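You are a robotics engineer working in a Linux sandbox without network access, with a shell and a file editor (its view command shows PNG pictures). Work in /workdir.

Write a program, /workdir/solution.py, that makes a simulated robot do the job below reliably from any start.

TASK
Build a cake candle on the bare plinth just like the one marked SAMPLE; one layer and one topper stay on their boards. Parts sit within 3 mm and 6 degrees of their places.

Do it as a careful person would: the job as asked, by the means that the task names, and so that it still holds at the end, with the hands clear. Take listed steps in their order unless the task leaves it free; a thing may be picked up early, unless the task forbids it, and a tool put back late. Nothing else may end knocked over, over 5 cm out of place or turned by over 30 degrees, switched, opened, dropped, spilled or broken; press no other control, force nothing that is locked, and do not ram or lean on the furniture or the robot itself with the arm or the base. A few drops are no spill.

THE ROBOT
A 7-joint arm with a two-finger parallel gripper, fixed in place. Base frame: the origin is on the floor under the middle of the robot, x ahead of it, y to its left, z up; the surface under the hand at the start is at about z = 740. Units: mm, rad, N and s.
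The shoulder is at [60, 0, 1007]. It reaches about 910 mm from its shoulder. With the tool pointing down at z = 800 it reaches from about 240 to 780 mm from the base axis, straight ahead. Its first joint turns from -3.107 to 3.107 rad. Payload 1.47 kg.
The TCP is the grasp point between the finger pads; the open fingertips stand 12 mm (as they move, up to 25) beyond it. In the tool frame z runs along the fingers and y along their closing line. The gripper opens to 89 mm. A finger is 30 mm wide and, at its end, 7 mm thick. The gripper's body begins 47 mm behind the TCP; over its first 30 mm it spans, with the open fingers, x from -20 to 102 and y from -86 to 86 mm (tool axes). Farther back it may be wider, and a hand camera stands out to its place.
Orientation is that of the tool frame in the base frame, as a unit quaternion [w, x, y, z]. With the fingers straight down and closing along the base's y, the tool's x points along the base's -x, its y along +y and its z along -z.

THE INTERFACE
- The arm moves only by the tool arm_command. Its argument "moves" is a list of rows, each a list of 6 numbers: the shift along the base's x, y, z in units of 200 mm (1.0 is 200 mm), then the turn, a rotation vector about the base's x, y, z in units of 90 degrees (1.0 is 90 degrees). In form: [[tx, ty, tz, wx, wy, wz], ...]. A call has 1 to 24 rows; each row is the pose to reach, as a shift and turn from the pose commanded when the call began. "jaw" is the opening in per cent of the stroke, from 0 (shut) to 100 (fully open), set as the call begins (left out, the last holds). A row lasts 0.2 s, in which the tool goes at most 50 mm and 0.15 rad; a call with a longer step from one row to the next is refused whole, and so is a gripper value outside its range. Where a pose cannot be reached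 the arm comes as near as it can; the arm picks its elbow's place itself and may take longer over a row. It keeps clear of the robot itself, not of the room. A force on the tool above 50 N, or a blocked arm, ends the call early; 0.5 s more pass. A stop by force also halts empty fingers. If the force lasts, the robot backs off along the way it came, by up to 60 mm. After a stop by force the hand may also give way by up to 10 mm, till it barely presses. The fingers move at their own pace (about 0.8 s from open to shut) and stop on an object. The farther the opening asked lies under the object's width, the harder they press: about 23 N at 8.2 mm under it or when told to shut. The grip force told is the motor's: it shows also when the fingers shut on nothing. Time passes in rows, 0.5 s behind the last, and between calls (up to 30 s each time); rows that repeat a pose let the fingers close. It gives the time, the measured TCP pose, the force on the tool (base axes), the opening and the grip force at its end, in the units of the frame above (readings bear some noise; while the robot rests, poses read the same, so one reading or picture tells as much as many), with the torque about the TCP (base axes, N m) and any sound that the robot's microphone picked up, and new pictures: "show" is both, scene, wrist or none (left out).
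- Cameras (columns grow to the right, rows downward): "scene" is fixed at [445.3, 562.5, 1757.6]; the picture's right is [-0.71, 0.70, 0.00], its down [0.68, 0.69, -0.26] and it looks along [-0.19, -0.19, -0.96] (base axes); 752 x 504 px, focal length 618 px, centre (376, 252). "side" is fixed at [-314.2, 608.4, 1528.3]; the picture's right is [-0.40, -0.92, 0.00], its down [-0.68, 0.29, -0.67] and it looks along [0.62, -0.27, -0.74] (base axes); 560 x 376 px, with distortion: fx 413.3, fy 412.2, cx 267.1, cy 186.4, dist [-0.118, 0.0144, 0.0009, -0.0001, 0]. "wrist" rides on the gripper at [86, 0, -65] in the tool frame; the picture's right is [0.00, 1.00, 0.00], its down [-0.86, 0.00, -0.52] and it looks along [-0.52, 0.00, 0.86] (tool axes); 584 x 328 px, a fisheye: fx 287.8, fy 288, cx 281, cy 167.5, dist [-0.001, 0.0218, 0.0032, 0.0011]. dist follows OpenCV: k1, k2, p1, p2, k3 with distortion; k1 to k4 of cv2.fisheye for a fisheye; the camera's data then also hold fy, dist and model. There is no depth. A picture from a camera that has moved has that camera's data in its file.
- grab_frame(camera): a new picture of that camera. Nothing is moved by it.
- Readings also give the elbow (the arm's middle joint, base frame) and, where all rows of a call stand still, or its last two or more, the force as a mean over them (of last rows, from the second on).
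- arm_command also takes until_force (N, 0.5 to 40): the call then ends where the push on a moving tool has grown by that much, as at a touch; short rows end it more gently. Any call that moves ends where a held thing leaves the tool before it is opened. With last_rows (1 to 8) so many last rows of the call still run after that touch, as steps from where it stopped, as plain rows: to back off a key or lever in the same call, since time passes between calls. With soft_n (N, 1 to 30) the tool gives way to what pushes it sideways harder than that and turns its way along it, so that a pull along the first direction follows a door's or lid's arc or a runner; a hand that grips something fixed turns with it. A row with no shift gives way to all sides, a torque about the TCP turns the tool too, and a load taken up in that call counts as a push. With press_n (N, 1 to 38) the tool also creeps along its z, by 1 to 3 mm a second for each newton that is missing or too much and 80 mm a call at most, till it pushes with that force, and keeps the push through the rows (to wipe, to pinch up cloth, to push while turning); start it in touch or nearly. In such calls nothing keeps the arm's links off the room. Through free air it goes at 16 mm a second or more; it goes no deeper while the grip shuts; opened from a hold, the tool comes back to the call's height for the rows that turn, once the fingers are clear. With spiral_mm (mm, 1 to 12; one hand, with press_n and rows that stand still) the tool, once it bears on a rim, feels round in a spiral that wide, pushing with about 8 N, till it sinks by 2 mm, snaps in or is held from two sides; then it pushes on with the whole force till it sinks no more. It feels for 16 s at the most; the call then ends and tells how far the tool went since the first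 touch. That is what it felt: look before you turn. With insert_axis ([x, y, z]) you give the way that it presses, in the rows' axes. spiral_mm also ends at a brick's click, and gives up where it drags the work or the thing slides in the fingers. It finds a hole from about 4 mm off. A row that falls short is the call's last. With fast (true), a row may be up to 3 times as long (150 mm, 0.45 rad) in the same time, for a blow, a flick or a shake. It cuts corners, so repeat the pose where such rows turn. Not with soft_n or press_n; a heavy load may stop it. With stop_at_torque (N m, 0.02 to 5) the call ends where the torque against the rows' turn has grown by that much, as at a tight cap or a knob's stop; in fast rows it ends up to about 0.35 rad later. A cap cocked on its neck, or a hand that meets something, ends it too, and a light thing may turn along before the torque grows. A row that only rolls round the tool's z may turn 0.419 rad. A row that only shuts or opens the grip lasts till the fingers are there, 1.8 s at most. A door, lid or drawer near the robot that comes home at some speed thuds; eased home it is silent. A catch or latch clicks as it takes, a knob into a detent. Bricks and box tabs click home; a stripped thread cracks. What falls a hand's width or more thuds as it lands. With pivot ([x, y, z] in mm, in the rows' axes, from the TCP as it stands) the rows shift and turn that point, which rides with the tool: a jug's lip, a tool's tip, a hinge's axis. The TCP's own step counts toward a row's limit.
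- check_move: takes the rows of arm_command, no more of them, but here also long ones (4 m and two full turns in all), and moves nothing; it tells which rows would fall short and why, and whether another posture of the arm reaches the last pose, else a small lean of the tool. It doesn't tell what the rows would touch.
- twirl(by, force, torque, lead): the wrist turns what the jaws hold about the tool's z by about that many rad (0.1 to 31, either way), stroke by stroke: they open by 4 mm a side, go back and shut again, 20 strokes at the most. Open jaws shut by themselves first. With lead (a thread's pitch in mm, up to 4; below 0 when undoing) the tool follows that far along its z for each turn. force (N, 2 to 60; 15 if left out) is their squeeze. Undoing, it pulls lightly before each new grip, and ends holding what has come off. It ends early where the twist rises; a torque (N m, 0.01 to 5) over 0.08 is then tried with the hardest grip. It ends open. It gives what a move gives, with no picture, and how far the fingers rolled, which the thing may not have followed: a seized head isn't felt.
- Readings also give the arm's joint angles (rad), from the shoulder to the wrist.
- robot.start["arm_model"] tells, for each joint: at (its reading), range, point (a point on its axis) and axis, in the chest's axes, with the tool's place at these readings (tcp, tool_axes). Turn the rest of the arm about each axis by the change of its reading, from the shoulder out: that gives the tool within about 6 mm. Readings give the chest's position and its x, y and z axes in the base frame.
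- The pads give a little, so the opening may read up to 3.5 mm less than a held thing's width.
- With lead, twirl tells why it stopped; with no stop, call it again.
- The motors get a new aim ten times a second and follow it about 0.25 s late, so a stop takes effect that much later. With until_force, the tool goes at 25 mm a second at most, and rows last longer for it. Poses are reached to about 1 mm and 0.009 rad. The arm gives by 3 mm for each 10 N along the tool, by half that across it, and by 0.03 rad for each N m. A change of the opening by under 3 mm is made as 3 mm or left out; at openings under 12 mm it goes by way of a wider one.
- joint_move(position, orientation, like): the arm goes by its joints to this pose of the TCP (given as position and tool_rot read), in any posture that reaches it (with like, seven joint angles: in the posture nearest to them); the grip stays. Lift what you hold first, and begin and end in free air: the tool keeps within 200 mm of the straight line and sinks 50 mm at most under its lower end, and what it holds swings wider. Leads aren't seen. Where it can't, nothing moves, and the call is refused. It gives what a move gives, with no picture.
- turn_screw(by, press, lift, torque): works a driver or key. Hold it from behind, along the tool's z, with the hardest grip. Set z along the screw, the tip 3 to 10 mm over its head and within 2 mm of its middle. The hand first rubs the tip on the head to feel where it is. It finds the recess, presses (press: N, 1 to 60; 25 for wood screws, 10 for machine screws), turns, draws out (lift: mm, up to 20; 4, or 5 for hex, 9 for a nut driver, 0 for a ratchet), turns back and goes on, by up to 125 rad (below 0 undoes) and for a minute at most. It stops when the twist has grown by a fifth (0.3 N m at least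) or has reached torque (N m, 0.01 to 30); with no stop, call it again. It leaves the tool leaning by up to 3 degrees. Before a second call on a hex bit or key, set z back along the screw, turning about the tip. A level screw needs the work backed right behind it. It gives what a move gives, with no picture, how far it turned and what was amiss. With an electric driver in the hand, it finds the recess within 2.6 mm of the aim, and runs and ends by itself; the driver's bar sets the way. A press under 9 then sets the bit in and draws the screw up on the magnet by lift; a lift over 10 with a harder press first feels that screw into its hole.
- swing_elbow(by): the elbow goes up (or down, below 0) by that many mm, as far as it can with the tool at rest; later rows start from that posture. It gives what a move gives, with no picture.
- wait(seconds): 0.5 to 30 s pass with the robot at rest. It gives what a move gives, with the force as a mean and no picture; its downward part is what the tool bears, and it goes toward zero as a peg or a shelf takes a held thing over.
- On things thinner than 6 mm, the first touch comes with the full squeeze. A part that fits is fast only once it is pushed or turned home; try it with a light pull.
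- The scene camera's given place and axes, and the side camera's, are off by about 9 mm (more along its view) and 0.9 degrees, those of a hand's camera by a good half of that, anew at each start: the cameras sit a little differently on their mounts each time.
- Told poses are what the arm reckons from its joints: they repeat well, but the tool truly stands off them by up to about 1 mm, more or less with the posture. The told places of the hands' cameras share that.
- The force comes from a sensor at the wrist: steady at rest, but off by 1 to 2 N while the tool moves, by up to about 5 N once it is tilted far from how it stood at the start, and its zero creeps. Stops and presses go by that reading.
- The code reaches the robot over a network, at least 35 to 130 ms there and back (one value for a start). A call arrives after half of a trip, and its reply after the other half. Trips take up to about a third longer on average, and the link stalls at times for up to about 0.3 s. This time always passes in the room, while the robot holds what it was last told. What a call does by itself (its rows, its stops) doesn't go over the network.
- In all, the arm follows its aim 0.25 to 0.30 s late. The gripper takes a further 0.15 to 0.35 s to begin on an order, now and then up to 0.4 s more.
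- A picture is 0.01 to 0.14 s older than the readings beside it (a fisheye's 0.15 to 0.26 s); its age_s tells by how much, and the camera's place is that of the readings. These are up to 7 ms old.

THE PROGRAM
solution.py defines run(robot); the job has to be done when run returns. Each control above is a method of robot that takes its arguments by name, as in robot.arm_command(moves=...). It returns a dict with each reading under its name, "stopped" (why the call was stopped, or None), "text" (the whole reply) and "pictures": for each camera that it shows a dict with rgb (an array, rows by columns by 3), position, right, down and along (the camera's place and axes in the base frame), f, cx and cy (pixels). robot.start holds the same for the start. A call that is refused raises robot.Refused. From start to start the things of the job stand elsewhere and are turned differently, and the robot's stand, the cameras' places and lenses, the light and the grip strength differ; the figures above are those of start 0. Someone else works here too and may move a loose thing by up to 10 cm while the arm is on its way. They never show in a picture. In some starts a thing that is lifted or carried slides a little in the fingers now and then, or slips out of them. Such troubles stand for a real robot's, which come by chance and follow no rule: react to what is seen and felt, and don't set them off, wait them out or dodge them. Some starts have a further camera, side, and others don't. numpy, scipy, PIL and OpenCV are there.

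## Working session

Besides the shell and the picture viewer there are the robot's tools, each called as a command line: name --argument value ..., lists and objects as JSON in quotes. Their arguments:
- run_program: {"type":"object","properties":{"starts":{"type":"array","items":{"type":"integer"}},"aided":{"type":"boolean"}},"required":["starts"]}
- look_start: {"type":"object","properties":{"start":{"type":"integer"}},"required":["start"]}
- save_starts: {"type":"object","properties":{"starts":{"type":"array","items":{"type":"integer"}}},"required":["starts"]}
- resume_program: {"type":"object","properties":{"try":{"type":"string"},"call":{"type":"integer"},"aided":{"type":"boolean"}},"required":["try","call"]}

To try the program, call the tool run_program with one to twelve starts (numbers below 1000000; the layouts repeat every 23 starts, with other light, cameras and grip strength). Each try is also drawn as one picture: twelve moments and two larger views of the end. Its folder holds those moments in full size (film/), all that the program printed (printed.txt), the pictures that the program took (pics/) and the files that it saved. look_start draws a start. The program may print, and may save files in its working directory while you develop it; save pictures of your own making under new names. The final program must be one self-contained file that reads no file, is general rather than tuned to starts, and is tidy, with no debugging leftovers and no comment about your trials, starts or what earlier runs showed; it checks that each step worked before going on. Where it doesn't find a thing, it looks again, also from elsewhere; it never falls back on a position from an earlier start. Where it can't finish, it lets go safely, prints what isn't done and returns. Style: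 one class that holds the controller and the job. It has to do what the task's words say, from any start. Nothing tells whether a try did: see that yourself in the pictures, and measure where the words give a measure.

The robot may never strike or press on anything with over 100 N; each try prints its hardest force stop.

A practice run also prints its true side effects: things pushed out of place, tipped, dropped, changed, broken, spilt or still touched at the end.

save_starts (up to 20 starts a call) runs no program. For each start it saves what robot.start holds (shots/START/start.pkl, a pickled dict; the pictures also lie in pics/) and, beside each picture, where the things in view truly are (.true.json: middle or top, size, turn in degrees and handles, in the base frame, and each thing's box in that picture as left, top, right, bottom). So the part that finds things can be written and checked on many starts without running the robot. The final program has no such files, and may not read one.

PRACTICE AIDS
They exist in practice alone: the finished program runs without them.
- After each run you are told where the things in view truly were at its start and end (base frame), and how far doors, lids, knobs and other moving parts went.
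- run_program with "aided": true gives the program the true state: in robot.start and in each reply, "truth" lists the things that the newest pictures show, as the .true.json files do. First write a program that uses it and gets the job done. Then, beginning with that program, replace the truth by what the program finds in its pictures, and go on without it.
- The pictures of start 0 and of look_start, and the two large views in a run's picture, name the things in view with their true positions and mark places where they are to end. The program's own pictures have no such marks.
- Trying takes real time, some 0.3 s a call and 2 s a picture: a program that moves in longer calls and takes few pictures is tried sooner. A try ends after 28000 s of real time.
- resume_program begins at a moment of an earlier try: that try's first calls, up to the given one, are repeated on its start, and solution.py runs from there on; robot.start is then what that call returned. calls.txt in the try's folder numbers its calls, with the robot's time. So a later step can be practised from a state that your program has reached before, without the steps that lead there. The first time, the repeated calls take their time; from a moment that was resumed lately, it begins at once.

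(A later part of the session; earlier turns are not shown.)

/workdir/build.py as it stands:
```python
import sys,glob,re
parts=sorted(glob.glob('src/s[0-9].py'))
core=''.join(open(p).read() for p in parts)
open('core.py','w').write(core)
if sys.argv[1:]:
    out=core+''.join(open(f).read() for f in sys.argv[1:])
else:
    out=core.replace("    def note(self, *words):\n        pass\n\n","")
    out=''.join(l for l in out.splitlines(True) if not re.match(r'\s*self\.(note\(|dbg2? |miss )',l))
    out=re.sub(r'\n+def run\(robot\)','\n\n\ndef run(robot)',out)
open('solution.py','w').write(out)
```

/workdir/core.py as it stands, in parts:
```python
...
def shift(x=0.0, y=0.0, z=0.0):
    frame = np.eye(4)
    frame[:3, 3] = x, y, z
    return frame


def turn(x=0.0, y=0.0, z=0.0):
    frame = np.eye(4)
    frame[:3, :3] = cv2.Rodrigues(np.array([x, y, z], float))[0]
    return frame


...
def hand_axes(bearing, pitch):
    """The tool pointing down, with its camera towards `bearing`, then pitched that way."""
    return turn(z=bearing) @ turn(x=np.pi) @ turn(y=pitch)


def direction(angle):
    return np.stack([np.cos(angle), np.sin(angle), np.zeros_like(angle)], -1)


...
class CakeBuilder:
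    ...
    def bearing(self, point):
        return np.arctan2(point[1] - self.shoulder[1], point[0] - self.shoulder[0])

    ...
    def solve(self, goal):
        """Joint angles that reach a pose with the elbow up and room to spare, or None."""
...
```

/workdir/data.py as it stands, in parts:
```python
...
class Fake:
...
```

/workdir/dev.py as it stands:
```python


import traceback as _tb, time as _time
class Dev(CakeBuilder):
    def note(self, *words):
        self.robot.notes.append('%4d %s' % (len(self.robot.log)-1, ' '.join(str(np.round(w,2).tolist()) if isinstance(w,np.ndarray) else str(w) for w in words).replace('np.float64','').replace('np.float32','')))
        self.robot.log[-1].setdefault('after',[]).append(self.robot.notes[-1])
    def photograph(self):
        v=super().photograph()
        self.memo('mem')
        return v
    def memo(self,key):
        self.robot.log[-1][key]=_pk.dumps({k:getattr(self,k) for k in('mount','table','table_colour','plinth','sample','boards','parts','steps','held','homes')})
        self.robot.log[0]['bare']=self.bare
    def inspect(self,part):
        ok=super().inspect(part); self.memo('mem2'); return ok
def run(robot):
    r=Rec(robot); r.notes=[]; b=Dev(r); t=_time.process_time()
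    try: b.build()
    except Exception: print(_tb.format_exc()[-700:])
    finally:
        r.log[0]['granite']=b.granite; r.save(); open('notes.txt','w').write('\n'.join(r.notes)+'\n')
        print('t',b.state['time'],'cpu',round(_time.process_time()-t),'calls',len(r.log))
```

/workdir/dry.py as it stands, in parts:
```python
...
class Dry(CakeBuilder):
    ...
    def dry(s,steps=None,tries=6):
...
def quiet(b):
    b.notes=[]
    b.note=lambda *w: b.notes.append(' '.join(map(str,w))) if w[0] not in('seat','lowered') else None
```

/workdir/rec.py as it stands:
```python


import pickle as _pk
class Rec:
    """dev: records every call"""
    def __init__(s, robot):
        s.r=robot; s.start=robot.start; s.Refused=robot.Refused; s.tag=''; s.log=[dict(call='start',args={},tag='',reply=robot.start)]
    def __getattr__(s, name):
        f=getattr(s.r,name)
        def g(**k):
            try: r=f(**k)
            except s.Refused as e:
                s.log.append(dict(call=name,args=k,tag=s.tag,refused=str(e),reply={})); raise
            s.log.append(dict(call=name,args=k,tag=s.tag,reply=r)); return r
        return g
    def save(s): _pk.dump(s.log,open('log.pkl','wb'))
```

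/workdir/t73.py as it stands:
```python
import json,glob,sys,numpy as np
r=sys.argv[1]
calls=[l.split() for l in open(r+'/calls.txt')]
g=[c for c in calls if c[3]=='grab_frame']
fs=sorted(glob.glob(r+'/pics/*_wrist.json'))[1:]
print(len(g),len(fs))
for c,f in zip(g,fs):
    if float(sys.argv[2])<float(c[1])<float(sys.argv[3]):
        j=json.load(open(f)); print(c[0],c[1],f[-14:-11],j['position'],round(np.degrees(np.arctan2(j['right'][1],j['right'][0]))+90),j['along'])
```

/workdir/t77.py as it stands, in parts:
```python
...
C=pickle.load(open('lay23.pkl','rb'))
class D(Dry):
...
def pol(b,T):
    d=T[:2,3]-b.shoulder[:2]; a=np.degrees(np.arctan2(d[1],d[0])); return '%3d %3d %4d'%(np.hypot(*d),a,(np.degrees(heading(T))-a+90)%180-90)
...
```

run_program --starts '[512,513,514,515,516,517,518,519,520,521,522,530]' --aided false

```text
start 512: the program ran to its end; ended at 416 s after 257 calls; force stops 0; side effects: none; picture: runs/039_start512/film.png
truly, at the start (base frame, mm): cake plinth middle [263.0, 412.0, 791.0], turned -141.0 degrees; brown wax layer middle [581.0, 360.0, 758.0], turned -44.0 degrees; pink wax layer middle [470.0, 245.0, 758.0], turned -44.0 degrees; yellow wax layer middle [147.0, 579.0, 758.0], turned -40.0 degrees; cream wax layer middle [526.0, 303.0, 758.0], turned -44.0 degrees; white wax layer middle [198.0, 641.0, 758.0], turned -40.0 degrees; cream swirl middle [105.0, 529.0, 761.0], turned -40.0 degrees; cream swirl middle [424.0, 198.0, 761.0], turned -44.0 degrees; wax macaron middle [461.0, 162.0, 756.0], turned -44.0 degrees; wax heart middle [386.0, 234.0, 759.0], turned -44.0 degrees; wax strawberry middle [65.0, 562.0, 759.0], turned -40.0 degrees; wax blueberry middle [145.0, 495.0, 756.0], turned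 -39.0 degrees; strawberry layer board middle [176.0, 615.0, 751.0], turned -40.0 degrees
truly, at the end (base frame, mm): cake plinth middle [263.0, 413.0, 791.0], turned -141.0 degrees; brown wax layer middle [264.0, 412.0, 762.0], turned 40.0 degrees; pink wax layer middle [263.0, 413.0, 774.0], turned 39.0 degrees; yellow wax layer middle [264.0, 413.0, 786.0], turned -140.0 degrees; cream wax layer middle [264.0, 413.0, 798.0], turned 39.0 degrees; white wax layer middle [263.0, 412.0, 810.0], turned -140.0 degrees; cream swirl middle [244.0, 396.0, 825.0], turned -139.0 degrees; cream swirl middle [284.0, 429.0, 825.0], turned 39.0 degrees; wax macaron middle [303.0, 446.0, 820.0], turned 39.0 degrees; wax heart middle [263.0, 412.0, 823.0], turned 40.0 degrees; wax strawberry middle [223.0, 379.0, 823.0], turned 41.0 degrees; wax blueberry middle [145.0, 495.0, 756.0], turned -39.0 degrees; strawberry layer board middle [176.0, 615.0, 751.0], turned -39.0 degrees; green wax layer middle [248.0, 703.0, 758.0], turned -39.0 degrees; sample cake candle middle [492.0, 576.0, 791.0], turned -70.0 degrees; macaron layer board middle [502.0, 278.0, 751.0], turned -44.0 degrees
The sample, from the bottom up: brown, pink, yellow, cream, white, heart, strawberry, macaron
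The cake candle is finished.

start 513: the program ran to its end; ended at 457 s after 266 calls; force stops 0; side effects: none; picture: runs/039_start513/film.png
truly, at the start (base frame, mm): cake plinth middle [451.0, 341.0, 791.0], turned -69.0 degrees; brown wax layer middle [724.0, 237.0, 758.0], turned -59.0 degrees; pink wax layer middle [586.0, 155.0, 758.0], turned -59.0 degrees; yellow wax layer middle [232.0, 527.0, 758.0], turned -27.0 degrees; cream wax layer middle [655.0, 196.0, 758.0], turned -59.0 degrees; white wax layer middle [268.0, 599.0, 758.0], turned -27.0 degrees; cream swirl middle [202.0, 468.0, 761.0], turned -27.0 degrees; cream swirl middle [530.0, 121.0, 761.0], turned -59.0 degrees; wax macaron middle [556.0, 76.0, 756.0], turned -59.0 degrees; wax heart middle [503.0, 166.0, 759.0], turned -59.0 degrees; wax strawberry middle [156.0, 492.0, 759.0], turned -27.0 degrees; wax blueberry middle [249.0, 445.0, 756.0], turned -27.0 degrees; sample cake candle middle [592.0, 468.0, 791.0], turned -69.0 degrees; strawberry layer board middle [252.0, 569.0, 751.0], turned -27.0 degrees; macaron layer board middle [626.0, 178.0, 751.0], turned -59.0 degrees
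truly, at the end (base frame, mm): cake plinth middle [451.0, 342.0, 791.0], turned -69.0 degrees; brown wax layer middle [451.0, 342.0, 762.0], turned -69.0 degrees; pink wax layer middle [452.0, 342.0, 774.0], turned -69.0 degrees; yellow wax layer middle [452.0, 342.0, 786.0], turned -69.0 degrees; cream wax layer middle [451.0, 342.0, 798.0], turned -69.0 degrees; white wax layer middle [451.0, 342.0, 810.0], turned -68.0 degrees; cream swirl middle [460.0, 318.0, 825.0], turned -67.0 degrees; cream swirl middle [442.0, 366.0, 825.0], turned -68.0 degrees; wax macaron middle [432.0, 391.0, 820.0], turned -69.0 degrees; wax heart middle [451.0, 342.0, 823.0], turned -67.0 degrees; wax strawberry middle [471.0, 294.0, 823.0], turned -67.0 degrees; wax blueberry middle [250.0, 445.0, 756.0], turned -26.0 degrees; strawberry layer board middle [253.0, 568.0, 751.0], turned -26.0 degrees; sample cake candle middle [592.0, 468.0, 791.0], turned -69.0 degrees; green wax layer middle [303.0, 670.0, 758.0], turned -26.0 degrees; macaron layer board middle [625.0, 178.0, 751.0], turned -59.0 degrees
The sample, from the bottom up: brown, pink, yellow, cream, white, heart, strawberry, macaron
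Setback: the white part slipped out of the fingers.
The cake candle is finished.

start 514: the program ran to its end; ended at 436 s after 253 calls; force stops 0; side effects: none; picture: runs/039_start514/film.png
truly, at the start (base frame, mm): cake plinth middle [477.0, 427.0, 791.0], turned 50.0 degrees; brown wax layer middle [737.0, 243.0, 758.0], turned -54.0 degrees; pink wax layer middle [607.0, 150.0, 758.0], turned -54.0 degrees; yellow wax layer middle [233.0, 534.0, 758.0], turned -31.0 degrees; cream wax layer middle [672.0, 196.0, 758.0], turned -54.0 degrees; white wax layer middle [274.0, 602.0, 758.0], turned -31.0 degrees; cream swirl middle [199.0, 477.0, 761.0], turned -31.0 degrees; cream swirl middle [553.0, 111.0, 761.0], turned -54.0 degrees; wax macaron middle [584.0, 69.0, 756.0], turned -54.0 degrees; wax heart middle [523.0, 153.0, 759.0], turned -54.0 degrees; wax strawberry middle [155.0, 504.0, 759.0], turned -31.0 degrees; macaron layer board middle [644.0, 177.0, 751.0], turned -54.0 degrees
truly, at the end (base frame, mm): cake plinth middle [477.0, 427.0, 791.0], turned 50.0 degrees; brown wax layer middle [477.0, 427.0, 762.0], turned 50.0 degrees; pink wax layer middle [477.0, 426.0, 774.0], turned 50.0 degrees; yellow wax layer middle [477.0, 428.0, 786.0], turned -130.0 degrees; cream wax layer middle [477.0, 427.0, 798.0], turned 51.0 degrees; white wax layer middle [477.0, 427.0, 810.0], turned -130.0 degrees; cream swirl middle [460.0, 408.0, 825.0], turned -129.0 degrees; cream swirl middle [494.0, 447.0, 825.0], turned 53.0 degrees; wax macaron middle [510.0, 468.0, 820.0], turned 52.0 degrees; wax heart middle [477.0, 427.0, 823.0], turned 51.0 degrees; wax strawberry middle [443.0, 388.0, 823.0], turned -129.0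 degrees; wax blueberry middle [244.0, 450.0, 756.0], turned -31.0 degrees; sample cake candle middle [634.0, 484.0, 791.0], turned -47.0 degrees; strawberry layer board middle [257.0, 573.0, 751.0], turned -31.0 degrees; green wax layer middle [316.0, 671.0, 758.0], turned -31.0 degrees; macaron layer board middle [644.0, 176.0, 751.0], turned -54.0 degrees
The sample, from the bottom up: brown, pink, yellow, cream, white, heart, strawberry, macaron
The cake candle is finished.

start 515: the program ran to its end; ended at 498 s after 295 calls; force stops 0; side effects: none; picture: runs/039_start515/film.png
truly, at the start (base frame, mm): cake plinth middle [475.0, 438.0, 791.0], turned -46.0 degrees; brown wax layer middle [709.0, 310.0, 758.0], turned -46.0 degrees; pink wax layer middle [593.0, 200.0, 758.0], turned -46.0 degrees; yellow wax layer middle [218.0, 548.0, 758.0], turned -58.0 degrees; cream wax layer middle [651.0, 255.0, 758.0], turned -46.0 degrees; white wax layer middle [287.0, 590.0, 758.0], turned -58.0 degrees; cream swirl middle [162.0, 514.0, 761.0], turned -58.0 degrees; cream swirl middle [545.0, 154.0, 761.0], turned -46.0 degrees; wax macaron middle [581.0, 117.0, 756.0], turned -46.0 degrees; wax heart middle [510.0, 192.0, 759.0], turned -46.0 degrees; wax strawberry middle [135.0, 558.0, 759.0], turned -58.0 degrees; wax blueberry middle [189.0, 470.0, 756.0], turned -58.0 degrees
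truly, at the end (base frame, mm): cake plinth middle [475.0, 438.0, 791.0], turned -46.0 degrees; brown wax layer middle [475.0, 438.0, 762.0], turned -47.0 degrees; pink wax layer middle [475.0, 439.0, 774.0], turned -46.0 degrees; yellow wax layer middle [475.0, 439.0, 786.0], turned -47.0 degrees; cream wax layer middle [475.0, 438.0, 798.0], turned -46.0 degrees; white wax layer middle [476.0, 438.0, 810.0], turned -46.0 degrees; cream swirl middle [492.0, 420.0, 825.0], turned -17.0 degrees; cream swirl middle [457.0, 458.0, 825.0], turned -41.0 degrees; wax macaron middle [440.0, 476.0, 820.0], turned -24.0 degrees; wax heart middle [476.0, 438.0, 823.0], turned -46.0 degrees; wax strawberry middle [512.0, 401.0, 823.0], turned -44.0 degrees; sample cake candle middle [568.0, 544.0, 791.0], turned -72.0 degrees; green wax layer middle [355.0, 632.0, 758.0], turned -58.0 degrees; strawberry layer board middle [258.0, 572.0, 751.0], turned -58.0 degrees; wax blueberry middle [189.0, 470.0, 756.0], turned -58.0 degrees; macaron layer board middle [626.0, 231.0, 751.0], turned -47.0 degrees
The sample, from the bottom up: brown, pink, yellow, cream, white, heart, strawberry, macaron
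Setback: the yellow part slipped out of the fingers.
Setback: the macaron part slipped out of the fingers.
The cake candle is finished.

start 516: the program ran to its end; ended at 525 s after 302 calls; force stops 0; side effects: none; picture: runs/039_start516/film.png
truly, at the start (base frame, mm): cake plinth middle [497.0, 475.0, 791.0], turned -59.0 degrees; brown wax layer middle [725.0, 411.0, 758.0], turned -28.0 degrees; pink wax layer middle [650.0, 270.0, 758.0], turned -28.0 degrees; yellow wax layer middle [279.0, 595.0, 758.0], turned -56.0 degrees; cream wax layer middle [687.0, 341.0, 758.0], turned -28.0 degrees; white wax layer middle [346.0, 640.0, 758.0], turned -56.0 degrees; cream swirl middle [225.0, 558.0, 761.0], turned -56.0 degrees; cream swirl middle [618.0, 212.0, 761.0], turned -28.0 degrees; wax macaron middle [664.0, 188.0, 756.0], turned -28.0 degrees; wax heart middle [573.0, 237.0, 759.0], turned -28.0 degrees; wax strawberry middle [196.0, 601.0, 759.0], turned -56.0 degrees
truly, at the end (base frame, mm): cake plinth middle [497.0, 475.0, 791.0], turned -59.0 degrees; brown wax layer middle [498.0, 475.0, 762.0], turned -59.0 degrees; pink wax layer middle [497.0, 475.0, 774.0], turned -59.0 degrees; yellow wax layer middle [497.0, 475.0, 786.0], turned -58.0 degrees; cream wax layer middle [497.0, 475.0, 798.0], turned -59.0 degrees; white wax layer middle [497.0, 475.0, 810.0], turned -59.0 degrees; cream swirl middle [511.0, 453.0, 825.0], turned -58.0 degrees; cream swirl middle [484.0, 497.0, 825.0], turned -59.0 degrees; wax macaron middle [471.0, 520.0, 820.0], turned -59.0 degrees; wax heart middle [497.0, 475.0, 823.0], turned -59.0 degrees; wax strawberry middle [524.0, 431.0, 823.0], turned -59.0 degrees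; wax blueberry middle [254.0, 515.0, 756.0], turned -56.0 degrees; strawberry layer board middle [317.0, 621.0, 751.0], turned -56.0 degrees; green wax layer middle [412.0, 685.0, 758.0], turned -56.0 degrees; sample cake candle middle [605.0, 596.0, 791.0], turned -17.0 degrees; macaron layer board middle [671.0, 311.0, 751.0], turned -28.0 degrees
The sample, from the bottom up: brown, pink, yellow, cream, white, heart, strawberry, macaron
The cake candle is finished.

start 517: the program ran to its end; ended at 577 s after 336 calls; force stops 0; side effects: none; picture: runs/039_start517/film.png
truly, at the start (base frame, mm): cake plinth middle [438.0, 579.0, 791.0], turned -21.0 degrees; brown wax layer middle [741.0, 399.0, 758.0], turned -66.0 degrees; pink wax layer middle [594.0, 334.0, 758.0], turned -66.0 degrees; yellow wax layer middle [183.0, 647.0, 758.0], turned -53.0 degrees; cream wax layer middle [667.0, 367.0, 758.0], turned -66.0 degrees; white wax layer middle [247.0, 694.0, 758.0], turned -53.0 degrees; cream swirl middle [130.0, 607.0, 761.0], turned -53.0 degrees; cream swirl middle [534.0, 307.0, 761.0], turned -66.0 degrees; wax macaron middle [555.0, 260.0, 756.0], turned -66.0 degrees; wax heart middle [513.0, 355.0, 759.0], turned -66.0 degrees; wax strawberry middle [99.0, 649.0, 759.0], turned -53.0 degrees; wax blueberry middle [161.0, 565.0, 756.0], turned -53.0 degrees; strawberry layer board middle [220.0, 674.0, 751.0], turned -53.0 degrees
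truly, at the end (base frame, mm): cake plinth middle [438.0, 579.0, 791.0], turned -21.0 degrees; brown wax layer middle [438.0, 579.0, 762.0], turned -21.0 degrees; pink wax layer middle [438.0, 580.0, 774.0], turned -22.0 degrees; yellow wax layer middle [300.0, 481.0, 746.0], turned -60.0 degrees; cream wax layer middle [621.0, 120.0, 746.0], turned -60.0 degrees; white wax layer middle [247.0, 694.0, 758.0], turned -53.0 degrees; cream swirl middle [130.0, 607.0, 761.0], turned -53.0 degrees; cream swirl middle [534.0, 307.0, 761.0], turned -66.0 degrees; wax macaron middle [555.0, 260.0, 756.0], turned -66.0 degrees; wax heart middle [513.0, 355.0, 759.0], turned -66.0 degrees; wax strawberry middle [99.0, 649.0, 759.0], turned -53.0 degrees; wax blueberry middle [161.0, 565.0, 756.0], turned -53.0 degrees; strawberry layer board middle [220.0, 674.0, 751.0], turned -53.0 degrees; green wax layer middle [311.0, 742.0, 758.0], turned -53.0 degrees; sample cake candle middle [574.0, 676.0, 791.0], turned -58.0 degrees; macaron layer board middle [636.0, 353.0, 751.0], turned -66.0 degrees
The sample, from the bottom up: brown, pink, yellow, cream, white, heart, strawberry, macaron
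Setback: the yellow part cannot be brought to its place.
Setback: the yellow part slipped out of the fingers.
Setback: the sample was not found.
Not done: these parts are not in place: yellow, cream, white, heart, strawberry, macaron, swirl, swirl.

start 518: the program ran to its end; ended at 642 s after 354 calls; force stops 0; side effects: none; picture: runs/039_start518/film.png
truly, at the start (base frame, mm): cake plinth middle [396.0, 515.0, 791.0], turned -41.0 degrees; brown wax layer middle [734.0, 426.0, 758.0], turned -48.0 degrees; pink wax layer middle [615.0, 319.0, 758.0], turned -48.0 degrees; yellow wax layer middle [188.0, 616.0, 758.0], turned -47.0 degrees; cream wax layer middle [675.0, 373.0, 758.0], turned -48.0 degrees; white wax layer middle [246.0, 671.0, 758.0], turned -47.0 degrees; cream swirl middle [140.0, 570.0, 761.0], turned -47.0 degrees; cream swirl middle [566.0, 275.0, 761.0], turned -48.0 degrees; wax macaron middle [601.0, 236.0, 756.0], turned -48.0 degrees; wax heart middle [531.0, 314.0, 759.0], turned -48.0 degrees; wax strawberry middle [105.0, 608.0, 759.0], turned -47.0 degrees
truly, at the end (base frame, mm): cake plinth middle [440.0, 544.0, 791.0], turned -42.0 degrees; brown wax layer middle [440.0, 544.0, 762.0], turned -42.0 degrees; pink wax layer middle [440.0, 544.0, 774.0], turned -42.0 degrees; yellow wax layer middle [439.0, 544.0, 786.0], turned -42.0 degrees; cream wax layer middle [439.0, 545.0, 798.0], turned -42.0 degrees; white wax layer middle [440.0, 544.0, 810.0], turned -43.0 degrees; cream swirl middle [458.0, 527.0, 825.0], turned -40.0 degrees; cream swirl middle [420.0, 562.0, 825.0], turned -42.0 degrees; wax macaron middle [401.0, 579.0, 820.0], turned -43.0 degrees; wax heart middle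 [439.0, 544.0, 823.0], turned -42.0 degrees; wax strawberry middle [478.0, 509.0, 823.0], turned -40.0 degrees; strawberry layer board middle [222.0, 647.0, 751.0], turned -47.0 degrees; wax blueberry middle [176.0, 533.0, 756.0], turned -46.0 degrees; green wax layer middle [304.0, 726.0, 758.0], turned -47.0 degrees; sample cake candle middle [543.0, 664.0, 791.0], turned -24.0 degrees; macaron layer board middle [648.0, 350.0, 751.0], turned -48.0 degrees
The sample, from the bottom up: brown, pink, yellow, cream, white, heart, strawberry, macaron
The cake candle is finished.

start 519: the program ran to its end; ended at 434 s after 260 calls; force stops 0; side effects: none; picture: runs/039_start519/film.png
truly, at the start (base frame, mm): cake plinth middle [414.0, 357.0, 791.0], turned -74.0 degrees; brown wax layer middle [721.0, 269.0, 758.0], turned -57.0 degrees; pink wax layer middle [587.0, 183.0, 758.0], turned -57.0 degrees; yellow wax layer middle [184.0, 519.0, 758.0], turned -61.0 degrees; cream wax layer middle [654.0, 226.0, 758.0], turned -57.0 degrees; white wax layer middle [254.0, 558.0, 758.0], turned -61.0 degrees; cream swirl middle [126.0, 488.0, 761.0], turned -61.0 degrees; cream swirl middle [531.0, 148.0, 761.0], turned -57.0 degrees; wax macaron middle [559.0, 104.0, 756.0], turned -57.0 degrees; wax heart middle [503.0, 192.0, 759.0], turned -57.0 degrees; wax strawberry middle [101.0, 533.0, 759.0], turned -61.0 degrees
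truly, at the end (base frame, mm): cake plinth middle [414.0, 358.0, 791.0], turned -74.0 degrees; brown wax layer middle [414.0, 358.0, 762.0], turned -74.0 degrees; pink wax layer middle [414.0, 358.0, 774.0], turned -74.0 degrees; yellow wax layer middle [414.0, 358.0, 786.0], turned -75.0 degrees; cream wax layer middle [414.0, 358.0, 798.0], turned -75.0 degrees; white wax layer middle [414.0, 358.0, 810.0], turned -73.0 degrees; cream swirl middle [421.0, 333.0, 825.0], turned -75.0 degrees; cream swirl middle [407.0, 383.0, 825.0], turned -76.0 degrees; wax macaron middle [398.0, 408.0, 820.0], turned -76.0 degrees; wax heart middle [414.0, 358.0, 823.0], turned -73.0 degrees; wax strawberry middle [429.0, 309.0, 823.0], turned -74.0 degrees; wax blueberry middle [151.0, 442.0, 756.0], turned -61.0 degrees; strawberry layer board middle [224.0, 542.0, 751.0], turned -61.0 degrees; green wax layer middle [324.0, 596.0, 758.0], turned -61.0 degrees; sample cake candle middle [554.0, 583.0, 791.0], turned -26.0 degrees; macaron layer board middle [625.0, 208.0, 751.0], turned -57.0 degrees
The sample, from the bottom up: brown, pink, yellow, cream, white, heart, strawberry, macaron
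The cake candle is finished.

start 520: the program ran to its end; ended at 509 s after 290 calls; force stops 0; side effects: none; picture: runs/039_start520/film.png
truly, at the start (base frame, mm): cake plinth middle [442.0, 394.0, 791.0], turned -49.0 degrees; brown wax layer middle [752.0, 330.0, 758.0], turned -60.0 degrees; pink wax layer middle [614.0, 249.0, 758.0], turned -60.0 degrees; yellow wax layer middle [222.0, 535.0, 758.0], turned -44.0 degrees; cream wax layer middle [683.0, 289.0, 758.0], turned -60.0 degrees; white wax layer middle [277.0, 593.0, 758.0], turned -44.0 degrees; cream swirl middle [176.0, 487.0, 761.0], turned -44.0 degrees; cream swirl middle [557.0, 216.0, 761.0], turned -60.0 degrees; wax macaron middle [583.0, 171.0, 756.0], turned -60.0 degrees; wax heart middle [531.0, 261.0, 759.0], turned -60.0 degrees; wax strawberry middle [139.0, 523.0, 759.0], turned -44.0 degrees; macaron layer board middle [654.0, 272.0, 751.0], turned -60.0 degrees; wax blueberry middle [214.0, 451.0, 756.0], turned -44.0 degrees
truly, at the end (base frame, mm): cake plinth middle [442.0, 394.0, 791.0], turned -49.0 degrees; brown wax layer middle [443.0, 394.0, 762.0], turned -49.0 degrees; pink wax layer middle [443.0, 394.0, 774.0], turned -49.0 degrees; yellow wax layer middle [443.0, 394.0, 786.0], turned -48.0 degrees; cream wax layer middle [442.0, 394.0, 798.0], turned -48.0 degrees; white wax layer middle [443.0, 394.0, 810.0], turned -49.0 degrees; cream swirl middle [460.0, 375.0, 825.0], turned -49.0 degrees; cream swirl middle [425.0, 414.0, 825.0], turned -49.0 degrees; wax macaron middle [409.0, 433.0, 820.0], turned -48.0 degrees; wax heart middle [443.0, 394.0, 823.0], turned -49.0 degrees; wax strawberry middle [477.0, 355.0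, 823.0], turned -48.0 degrees; wax blueberry middle [214.0, 451.0, 756.0], turned -44.0 degrees; strawberry layer board middle [254.0, 568.0, 751.0], turned -44.0 degrees; green wax layer middle [332.0, 650.0, 758.0], turned -44.0 degrees; sample cake candle middle [606.0, 611.0, 791.0], turned -16.0 degrees; macaron layer board middle [653.0, 272.0, 751.0], turned -60.0 degrees
The sample, from the bottom up: brown, pink, yellow, cream, white, heart, strawberry, macaron
The cake candle is finished.

start 521: the program ran to its end; ended at 462 s after 270 calls; force stops 0; side effects: none; picture: runs/039_start521/film.png
truly, at the start (base frame, mm): cake plinth middle [394.0, 488.0, 791.0], turned -134.0 degrees; brown wax layer middle [596.0, 363.0, 758.0], turned -47.0 degrees; pink wax layer middle [480.0, 253.0, 758.0], turned -47.0 degrees; yellow wax layer middle [195.0, 608.0, 758.0], turned -41.0 degrees; cream wax layer middle [538.0, 308.0, 758.0], turned -47.0 degrees; white wax layer middle [247.0, 669.0, 758.0], turned -41.0 degrees; cream swirl middle [152.0, 558.0, 761.0], turned -41.0 degrees; cream swirl middle [432.0, 207.0, 761.0], turned -47.0 degrees; wax macaron middle [468.0, 169.0, 756.0], turned -47.0 degrees; wax heart middle [396.0, 245.0, 759.0], turned -47.0 degrees; wax strawberry middle [113.0, 592.0, 759.0], turned -41.0 degrees; macaron layer board middle [513.0, 284.0, 751.0], turned -47.0 degrees
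truly, at the end (base frame, mm): cake plinth middle [394.0, 488.0, 791.0], turned -134.0 degrees; brown wax layer middle [394.0, 489.0, 762.0], turned 46.0 degrees; pink wax layer middle [394.0, 488.0, 774.0], turned 46.0 degrees; yellow wax layer middle [395.0, 489.0, 786.0], turned -133.0 degrees; cream wax layer middle [395.0, 488.0, 798.0], turned 47.0 degrees; white wax layer middle [394.0, 489.0, 810.0], turned -133.0 degrees; cream swirl middle [376.0, 470.0, 825.0], turned -134.0 degrees; cream swirl middle [412.0, 507.0, 825.0], turned 49.0 degrees; wax macaron middle [359.0, 451.0, 820.0], turned 61.0 degrees; wax heart middle [394.0, 488.0, 823.0], turned 47.0 degrees; wax strawberry middle [430.0, 527.0, 823.0], turned -135.0 degrees; wax blueberry middle [192.0, 524.0, 756.0], turned -41.0 degrees; strawberry layer board middle [225.0, 643.0, 751.0], turned -41.0 degrees; green wax layer middle [300.0, 729.0, 758.0], turned -41.0 degrees; sample cake candle middle [593.0, 599.0, 791.0], turned -27.0 degrees; macaron layer board middle [513.0, 284.0, 751.0], turned -47.0 degrees
The sample, from the bottom up: brown, pink, yellow, cream, white, heart, strawberry, macaron
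Setback: the cream part slipped out of the fingers.
The cake candle is finished.

start 522: the program ran to its end; ended at 435 s after 260 calls; force stops 0; side effects: none; picture: runs/039_start522/film.png
truly, at the start (base frame, mm): cake plinth middle [380.0, 497.0, 791.0], turned -78.0 degrees; brown wax layer middle [587.0, 377.0, 758.0], turned -23.0 degrees; pink wax layer middle [524.0, 230.0, 758.0], turned -23.0 degrees; yellow wax layer middle [139.0, 595.0, 758.0], turned -40.0 degrees; cream wax layer middle [556.0, 303.0, 758.0], turned -23.0 degrees; white wax layer middle [190.0, 656.0, 758.0], turned -40.0 degrees; cream swirl middle [96.0, 545.0, 761.0], turned -40.0 degrees; cream swirl middle [498.0, 169.0, 761.0], turned -23.0 degrees; wax macaron middle [546.0, 149.0, 756.0], turned -23.0 degrees; wax heart middle [451.0, 189.0, 759.0], turned -23.0 degrees; wax strawberry middle [56.0, 579.0, 759.0], turned -40.0 degrees; wax blueberry middle [135.0, 511.0, 756.0], turned -40.0 degrees; strawberry layer board middle [168.0, 630.0, 751.0], turned -40.0 degrees; green wax layer middle [242.0, 717.0, 758.0], turned -40.0 degrees
truly, at the end (base frame, mm): cake plinth middle [380.0, 498.0, 791.0], turned -78.0 degrees; brown wax layer middle [380.0, 498.0, 762.0], turned -78.0 degrees; pink wax layer middle [380.0, 499.0, 774.0], turned -77.0 degrees; yellow wax layer middle [380.0, 498.0, 786.0], turned -77.0 degrees; cream wax layer middle [380.0, 498.0, 798.0], turned -77.0 degrees; white wax layer middle [380.0, 499.0, 810.0], turned -77.0 degrees; cream swirl middle [385.0, 473.0, 825.0], turned -79.0 degrees; cream swirl middle [374.0, 524.0, 825.0], turned -76.0 degrees; wax macaron middle [368.0, 549.0, 820.0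], turned -77.0 degrees; wax heart middle [380.0, 499.0, 823.0], turned -76.0 degrees; wax strawberry middle [392.0, 448.0, 823.0], turned -77.0 degrees; wax blueberry middle [135.0, 511.0, 756.0], turned -40.0 degrees; strawberry layer board middle [168.0, 630.0, 751.0], turned -40.0 degrees; sample cake candle middle [492.0, 625.0, 791.0], turned -56.0 degrees; green wax layer middle [242.0, 717.0, 758.0], turned -40.0 degrees; macaron layer board middle [542.0, 272.0, 751.0], turned -23.0 degrees
The sample, from the bottom up: brown, pink, yellow, cream, white, heart, strawberry, macaron
The cake candle is finished.

start 530: the program ran to its end; ended at 566 s after 327 calls; force stops 0; side effects: none; picture: runs/039_start530/film.png
truly, at the start (base frame, mm): cake plinth middle [453.0, 558.0, 791.0], turned -151.0 degrees; brown wax layer middle [622.0, 425.0, 758.0], turned -40.0 degrees; pink wax layer middle [519.0, 303.0, 758.0], turned -40.0 degrees; yellow wax layer middle [232.0, 658.0, 758.0], turned -50.0 degrees; cream wax layer middle [571.0, 364.0, 758.0], turned -40.0 degrees; white wax layer middle [293.0, 710.0, 758.0], turned -50.0 degrees; cream swirl middle [181.0, 616.0, 761.0], turned -50.0 degrees; cream swirl middle [477.0, 252.0, 761.0], turned -40.0 degrees; wax macaron middle [516.0, 219.0, 756.0], turned -40.0 degrees; wax heart middle [437.0, 286.0, 759.0], turned -40.0 degrees; wax strawberry middle [148.0, 656.0, 759.0], turned -50.0 degrees; macaron layer board middle [549.0, 338.0, 751.0], turned -40.0 degrees
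truly, at the end (base frame, mm): cake plinth middle [453.0, 558.0, 791.0], turned -151.0 degrees; brown wax layer middle [453.0, 558.0, 762.0], turned 30.0 degrees; pink wax layer middle [453.0, 558.0, 774.0], turned 30.0 degrees; yellow wax layer middle [453.0, 558.0, 786.0], turned -150.0 degrees; cream wax layer middle [453.0, 559.0, 798.0], turned 30.0 degrees; white wax layer middle [453.0, 559.0, 810.0], turned -151.0 degrees; cream swirl middle [431.0, 545.0, 825.0], turned 28.0 degrees; cream swirl middle [475.0, 571.0, 825.0], turned 29.0 degrees; wax macaron middle [499.0, 585.0, 820.0], turned -163.0 degrees; wax heart middle [453.0, 559.0, 823.0], turned 29.0 degrees; wax strawberry middle [408.0, 533.0, 823.0], turned -29.0 degrees; wax blueberry middle [215.0, 576.0, 756.0], turned -50.0 degrees; strawberry layer board middle [267.0, 688.0, 751.0], turned -50.0 degrees; green wax layer middle [354.0, 761.0, 758.0], turned -50.0 degrees; sample cake candle middle [597.0, 674.0, 791.0], turned -65.0 degrees; macaron layer board middle [548.0, 338.0, 751.0], turned -40.0 degrees
The sample, from the bottom up: brown, pink, yellow, cream, white, heart, strawberry, macaron
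Setback: the pink part slipped out of the fingers.
Setback: the strawberry part slipped out of the fingers.
The cake candle is finished.
```

View /workdir/runs/039_start517/film.png

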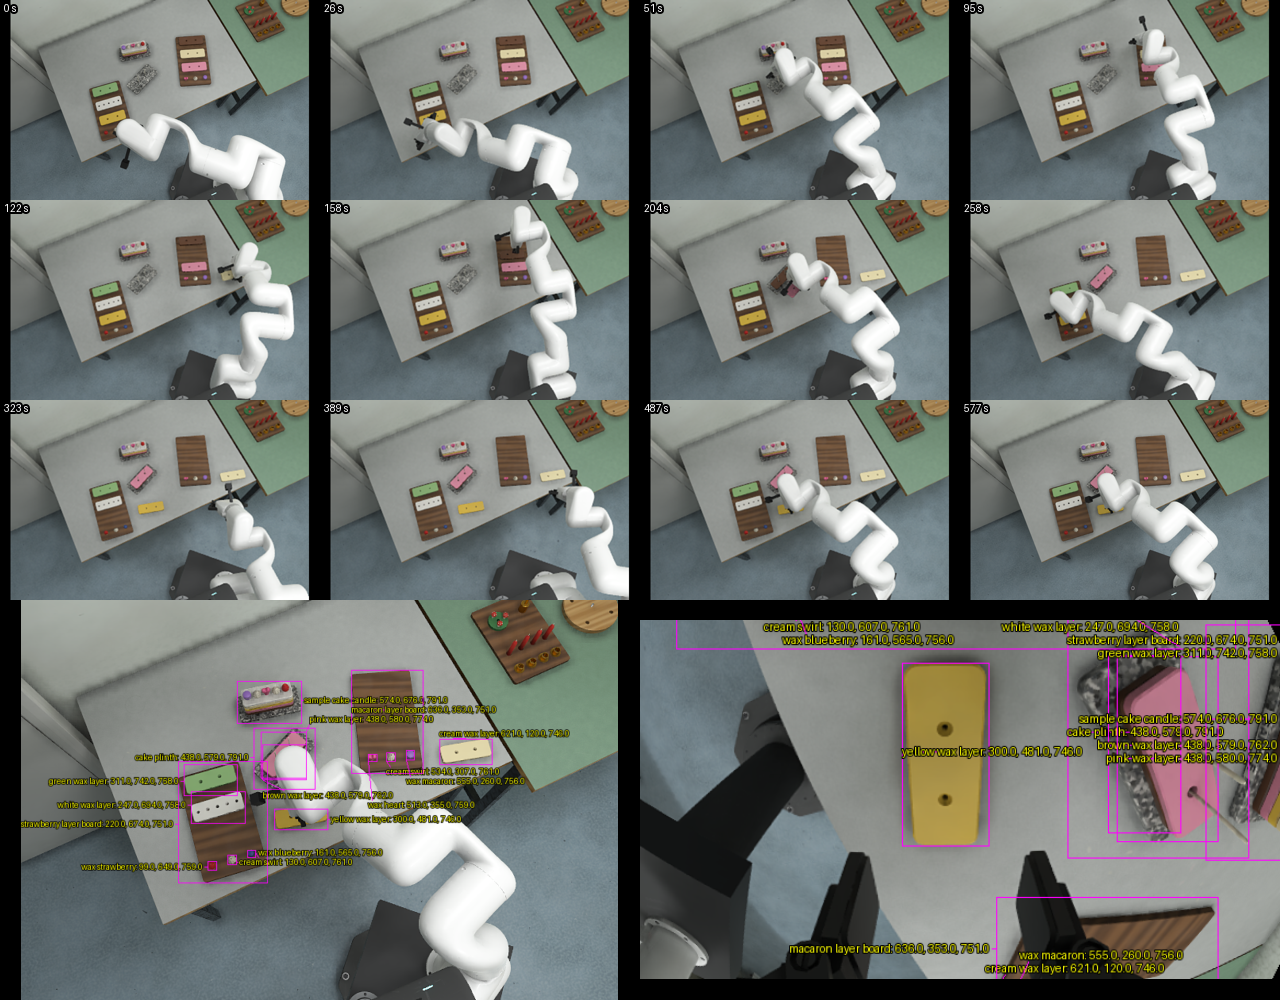

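```bash
cd /workdir && python3 t73.py runs/039_start517 130 600 | cut -c1-90
```

```text
98 98
64 132.0 080 [776.7, 337.8, 980.7] 26 [-0.0281, -0.014, -0.9995]
66 134.0 082 [704.9, 457.7, 981.2] 36 [-0.0226, -0.0164, -0.9996]
69 141.2 086 [813.5, 430.7, 924.2] 24 [-0.0407, -0.0124, -0.9991]
75 152.1 093 [700.1, 304.6, 975.2] 25 [-0.2151, -0.1063, -0.9708]
77 153.9 095 [628.3, 424.6, 976.7] 37 [-0.1829, -0.1425, -0.9727]
80 159.5 099 [627.9, 444.3, 885.9] 114 [0.2089, -0.4728, -0.8561]
86 168.8 106 [316.4, 503.5, 943.3] 159 [0.4817, -0.186, -0.8564]
92 181.4 113 [497.6, 540.0, 980.8] 51 [-0.1531, -0.183, -0.9712]
94 183.3 115 [380.3, 616.7, 980.5] 62 [-0.1102, -0.2057, -0.9724]
96 187.2 117 [630.2, 273.8, 977.2] 26 [-0.2125, -0.106, -0.9714]
98 189.1 119 [556.6, 392.7, 976.6] 39 [-0.1844, -0.1496, -0.9714]
101 194.5 123 [560.3, 412.3, 885.7] 114 [0.2096, -0.4676, -0.8588]
107 204.1 130 [316.3, 503.2, 943.0] 159 [0.484, -0.188, -0.8547]
113 216.9 137 [497.3, 540.4, 993.5] 51 [-0.1426, -0.1867, -0.972]
115 218.8 139 [379.7, 617.4, 992.3] 63 [-0.1049, -0.2098, -0.9721]
117 221.1 141 [252.1, 631.1, 977.2] 73 [-0.0684, -0.2253, -0.9719]
119 223.0 143 [114.9, 657.6, 977.1] 85 [-0.0218, -0.2342, -0.972]
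122 227.7 146 [131.7, 715.6, 885.2] 127 [0.3116, -0.4153, -0.8547]
128 237.3 153 [347.9, 633.0, 943.0] 159 [0.4835, -0.1887, -0.8548]
135 250.6 161 [233.0, 696.0, 975.6] 76 [-0.0681, -0.2663, -0.9615]
137 252.4 163 [135.6, 595.2, 977.0] 83 [-0.0147, -0.1446, -0.9894]
140 258.4 167 [132.8, 716.4, 885.6] 126 [0.3079, -0.4185, -0.8544]
151 276.5 179 [360.7, 515.2, 965.6] 60 [-0.1413, -0.2385, -0.9608]
153 279.2 181 [241.5, 443.8, 983.5] 39 [0.0401, 0.0351, -0.9986]
156 286.2 184 [257.7, 555.5, 874.2] 119 [0.2573, -0.4459, -0.8573]
167 303.2 196 [360.7, 514.4, 966.5] 60 [-0.1386, -0.2343, -0.9623]
169 305.7 199 [240.4, 444.3, 983.8] 39 [0.0421, 0.034, -0.9985]
172 312.5 202 [257.6, 554.5, 874.3] 120 [0.2614, -0.4439, -0.8571]
178 323.4 209 [424.8, 165.8, 1047.4] 25 [-0.0063, -0.0001, -1.0]
180 325.4 211 [283.5, 330.8, 1048.6] 56 [0.0021, -0.0009, -1.0]
182 327.7 213 [77.8, 400.0, 1047.5] 88 [0.0012, -0.0068, -1.0]
184 329.6 215 [84.4, 528.9, 1047.6] 88 [-0.0131, -0.1978, -0.9801]
186 332.1 217 [356.3, 438.5, 1047.9] 56 [-0.1125, -0.1685, -0.9793]
188 334.7 219 [542.4, 220.4, 1047.5] 25 [-0.1855, -0.0913, -0.9784]
190 336.6 221 [661.6, 273.7, 1048.0] 25 [-0.0066, 0.0018, -1.0]
192 339.5 223 [429.1, 547.2, 1047.4] 56 [0.0006, -0.0015, -1.0]
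194 342.3 226 [89.1, 658.5, 1047.7] 88 [0.0017, -0.003, -1.0]
196 344.2 228 [95.4, 789.6, 1047.4] 88 [-0.0065, -0.005, -1.0]
198 347.7 230 [501.7, 654.4, 1047.8] 56 [-0.0013, -0.0003, -1.0]
200 351.1 232 [780.0, 327.6, 1047.9] 24 [-0.0029, -0.0045, -1.0]
202 368.2 235 [767.9, 128.3, 1048.1] 10 [-0.0003, -0.0038, -1.0]
204 371.1 237 [607.8, 468.2, 1047.8] 41 [-0.0051, -0.0025, -1.0]
206 374.2 239 [289.6, 683.1, 1047.8] 71 [-0.0038, -0.0061, -1.0]
208 377.3 241 [-87.2, 704.2, 1047.6] 102 [0.0012, -0.0023, -1.0]
210 379.2 243 [-60.1, 576.7, 1047.7] 102 [0.0412, -0.1985, -0.9792]
212 381.7 245 [247.8, 558.7, 1048.3] 71 [-0.0639, -0.1896, -0.9798]
214 384.3 247 [508.4, 383.3, 1047.3] 41 [-0.1549, -0.1354, -0.9786]
216 387.0 249 [639.8, 104.5, 1048.0] 10 [-0.1975, -0.0383, -0.9795]
218 388.9 252 [513.0, 80.4, 1047.4] 10 [-0.1992, -0.0306, -0.9795]
220 391.1 254 [409.1, 298.8, 1047.5] 41 [-0.1525, -0.1306, -0.9797]
222 393.4 256 [206.4, 435.2, 1048.3] 71 [-0.0618, -0.1896, -0.9799]
224 395.7 258 [-33.9, 450.0, 1047.7] 102 [0.044, -0.201, -0.9786]
226 406.1 260 [243.5, 518.1, 970.1] 71 [-0.0919, -0.2691, -0.9587]
228 407.9 262 [358.1, 438.7, 971.6] 56 [-0.1143, -0.1638, -0.9799]
231 413.5 266 [260.4, 552.6, 874.3] 120 [0.2575, -0.4468, -0.8568]
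242 430.2 277 [243.4, 519.7, 965.1] 71 [-0.0918, -0.2713, -0.9581]
244 432.0 279 [358.8, 439.2, 970.9] 56 [-0.1161, -0.1649, -0.9795]
247 437.6 283 [257.8, 554.5, 873.7] 120 [0.259, -0.4444, -0.8576]
258 455.0 294 [242.9, 518.6, 964.7] 71 [-0.0958, -0.2665, -0.9591]
260 456.9 296 [358.3, 440.2, 971.5] 56 [-0.1067, -0.1679, -0.98]
263 462.8 300 [257.1, 555.3, 874.2] 120 [0.2575, -0.4467, -0.8568]
274 480.2 311 [243.2, 518.6, 964.8] 71 [-0.1009, -0.2711, -0.9573]
276 482.1 313 [358.0, 439.7, 972.5] 56 [-0.1088, -0.167, -0.98]
279 488.2 317 [257.3, 553.4, 874.2] 121 [0.261, -0.4442, -0.8571]
290 505.5 328 [243.3, 519.7, 964.4] 71 [-0.0919, -0.2735, -0.9575]
292 507.4 330 [359.0, 438.3, 971.4] 56 [-0.112, -0.1623, -0.9804]
295 513.3 334 [257.2, 554.5, 874.1] 120 [0.2603, -0.4489, -0.8548]
306 530.6 345 [242.6, 519.2, 964.8] 71 [-0.0948, -0.2737, -0.9571]
308 532.5 347 [358.5, 438.6, 971.1] 56 [-0.1119, -0.1611, -0.9805]
311 538.0 350 [258.0, 555.4, 874.0] 120 [0.2591, -0.4436, -0.858]
322 555.2 362 [242.9, 518.9, 964.6] 71 [-0.0923, -0.269, -0.9587]
324 557.1 364 [358.9, 438.6, 971.2] 56 [-0.11, -0.1658, -0.98]
327 563.1 367 [258.5, 555.1, 874.4] 120 [0.2556, -0.4469, -0.8573]
```

```bash
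cd /workdir && cat > t83.py <<'E'
from t77 import *
st,mem,bare=C[11]; f=Fake(); f.start=st; b=D(f)
for n,v in pickle.loads(mem).items(): setattr(b,n,v)
print(np.array(b.arm['range']).T, np.linalg.norm(np.diff(b.arm['point'][1::2],axis=0),axis=1), b.wrist,b.arm_length)
for z in (780,800,820,845,877,890,900):
    print(z,[max(r for r in range(600,830,2) if b.solve(shift(*b.shoulder[:2]+r*direction(1.0)[:2],z)@turn(z=1.0)@turn(y=-lean)@hand_axes(np.pi/2,0)) is not None) for lean in(0,0.03,0.06,0.1,0.15)])
for dr in (-3,0,1,2,4,8,15):
    b=D(f)
    for n,v in pickle.loads(mem).items(): setattr(b,n,v)
    b.bare=bare; b.plinth=shift(*dr*direction(b.bearing(b.plinth[:3,3])))@b.plinth; quiet(b)
    ok=b.dry(None,5); print(dr,pol(b,b.plinth),ok,[s.kind for s in b.steps if not s.done][:1],[n[5:] for n in b.notes if n.startswith('pick')][1:11] if dr in(-3,0) else '')
E
python3 t83.py; grep -n "STRAIGHTEST\|check_move" *.py | grep -v "^solution\|^core\|^final" | head
```

```text
[[-3.05 -2.02 -3.05 -0.05 -3.05 -1.66 -3.05]
 [ 3.05  2.06  3.05  3.16  3.05  3.11  3.05]] [297.65 351.18] [  -0.     -0.   -246.78] 724.7750877364423
780 [718, 724, 732, 742, 754]
800 [716, 724, 732, 742, 754]
820 [714, 722, 730, 740, 752]
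845 [712, 720, 728, 738, 750]
877 [706, 714, 722, 732, 746]
890 [704, 712, 720, 730, 744]
900 [702, 710, 718, 728, 742]
-3 688  56  -78 True [] ['brown [-0.   0.  24.1] 0.0 ', 'pink [-0.  -0.  24.1] 0.0 ', 'yellow [ 0.  -0.  24.1] 0.0 ', 'cream [-0.  -0.  24.1] 0.0 ', 'white [-15.    0.   24.1] 0.0 ', 'heart [ 0.   0.  27.9] 0.0 ', 'strawberry [ 0.   0.  26.9] 0.0 ', 'macaron [ 0.   0.  27.4] 0.0 ', 'swirl [ 0.   0.  26.4] 0.0 ', 'swirl [ 0.   0.  26.4] 0.0 ']
0 691  56  -78 True [] ['brown [-0.   0.  24.1] 0.0 ', 'pink [-0.  -0.  24.1] 0.0 ', 'yellow [ 0.  -0.  24.1] 0.0 ', 'cream [-0.  -0.  24.1] 0.0 ', 'white [-15.    0.   24.1] 0.0 ', 'heart [ 0.   0.  27.9] 0.0 ', 'strawberry [ 0.   0.  26.9] 0.0 ', 'macaron [ 0.   0.  27.4] 0.0 ', 'swirl [ 0.   0.  26.4] 0.0 ', 'swirl [ 0.   0.  26.4] 0.0 ']
1 692  56  -78 True [] 
2 693  56  -78 True [] 
4 695  56  -78 True [] 
8 699  56  -78 True [] 
15 706  56  -78 True [] 
```

```bash
cd /workdir && python3 build.py rec.py dev.py && grep -n "def track_plinth" -A 24 src/s*.py | cut -d- -f3- 
```

```text
src/s5.py:75:    def track_plinth(self, views):
        """Finds the plinth again by the pattern of its granite; tells whether that worked."""
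        def search(top, slack, yaws, step):
            pattern = cv2.resize(self.granite, None, fx=0.5 / step, fy=0.5 / step,
                                 interpolation=cv2.INTER_AREA)
            size, best = (np.array(pattern.shape) - 1) * step + 2 * slack, (0, None)
            for view, yaw in itertools.product(views, np.radians(yaws)):
                seen = np.clip(self.texture(view, top @ turn(z=yaw), size, step), -0.25, 0.25)
                score = cv2.matchTemplate(seen, pattern, cv2.TM_CCORR) / np.sum(pattern ** 2)
                if score.max() > best[0] and peak(score) is not None:
                    best = score.max(), top @ turn(z=yaw) @ shift(*peak(score) * step - slack)
            return best

        for slack, yaws in ((12, np.arange(-3, 3.1, 1.5)), (130, np.arange(-45, 45.1, 1.5))):
            score, top = search(self.plinth, slack, yaws, 1.0)
            if top is not None:
                score, top = search(top, 3, np.arange(-1, 1.1, 0.25), 0.5)
            self.dbg = round(score, 3), slack
            if score > 0.1:
                self.plinth = top
                return True
        return False

    def cake_clouds(self, wicks=True):
        """Convex clouds of points for the plinth, its wicks and the parts on it."""
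```

run_program --starts '[517]' --aided true

```text
start 517: the program ran to its end; ended at 572 s after 338 calls; force stops 0; side effects: none; picture: runs/040_start517/film.png
truly, at the start (base frame, mm): cake plinth middle [438.0, 579.0, 791.0], turned -21.0 degrees; brown wax layer middle [741.0, 399.0, 758.0], turned -66.0 degrees; pink wax layer middle [594.0, 334.0, 758.0], turned -66.0 degrees; yellow wax layer middle [183.0, 647.0, 758.0], turned -53.0 degrees; cream wax layer middle [667.0, 367.0, 758.0], turned -66.0 degrees; white wax layer middle [247.0, 694.0, 758.0], turned -53.0 degrees; cream swirl middle [130.0, 607.0, 761.0], turned -53.0 degrees; cream swirl middle [534.0, 307.0, 761.0], turned -66.0 degrees; wax macaron middle [555.0, 260.0, 756.0], turned -66.0 degrees; wax heart middle [513.0, 355.0, 759.0], turned -66.0 degrees; wax strawberry middle [99.0, 649.0, 759.0], turned -53.0 degrees; wax blueberry middle [161.0, 565.0, 756.0], turned -53.0 degrees; strawberry layer board middle [220.0, 674.0, 751.0], turned -53.0 degrees
truly, at the end (base frame, mm): cake plinth middle [438.0, 579.0, 791.0], turned -21.0 degrees; brown wax layer middle [438.0, 580.0, 762.0], turned -21.0 degrees; pink wax layer middle [438.0, 579.0, 774.0], turned -22.0 degrees; yellow wax layer middle [300.0, 481.0, 746.0], turned -60.0 degrees; cream wax layer middle [641.0, 141.0, 746.0], turned -60.0 degrees; white wax layer middle [247.0, 694.0, 758.0], turned -53.0 degrees; cream swirl middle [130.0, 607.0, 761.0], turned -53.0 degrees; cream swirl middle [534.0, 307.0, 761.0], turned -66.0 degrees; wax macaron middle [555.0, 260.0, 756.0], turned -66.0 degrees; wax heart middle [513.0, 355.0, 759.0], turned -66.0 degrees; wax strawberry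 middle [99.0, 649.0, 759.0], turned -53.0 degrees; wax blueberry middle [161.0, 565.0, 756.0], turned -53.0 degrees; strawberry layer board middle [220.0, 674.0, 751.0], turned -53.0 degrees; green wax layer middle [311.0, 742.0, 758.0], turned -53.0 degrees; sample cake candle middle [574.0, 676.0, 791.0], turned -58.0 degrees; macaron layer board middle [636.0, 353.0, 751.0], turned -66.0 degrees
The sample, from the bottom up: brown, pink, yellow, cream, white, heart, strawberry, macaron
Setback: the yellow part cannot be brought to its place.
Setback: the yellow part slipped out of the fingers.
Setback: the sample was not found.
Not done: these parts are not in place: yellow, cream, white, heart, strawberry, macaron, swirl, swirl.
t 571.5 cpu 78 calls 339
```

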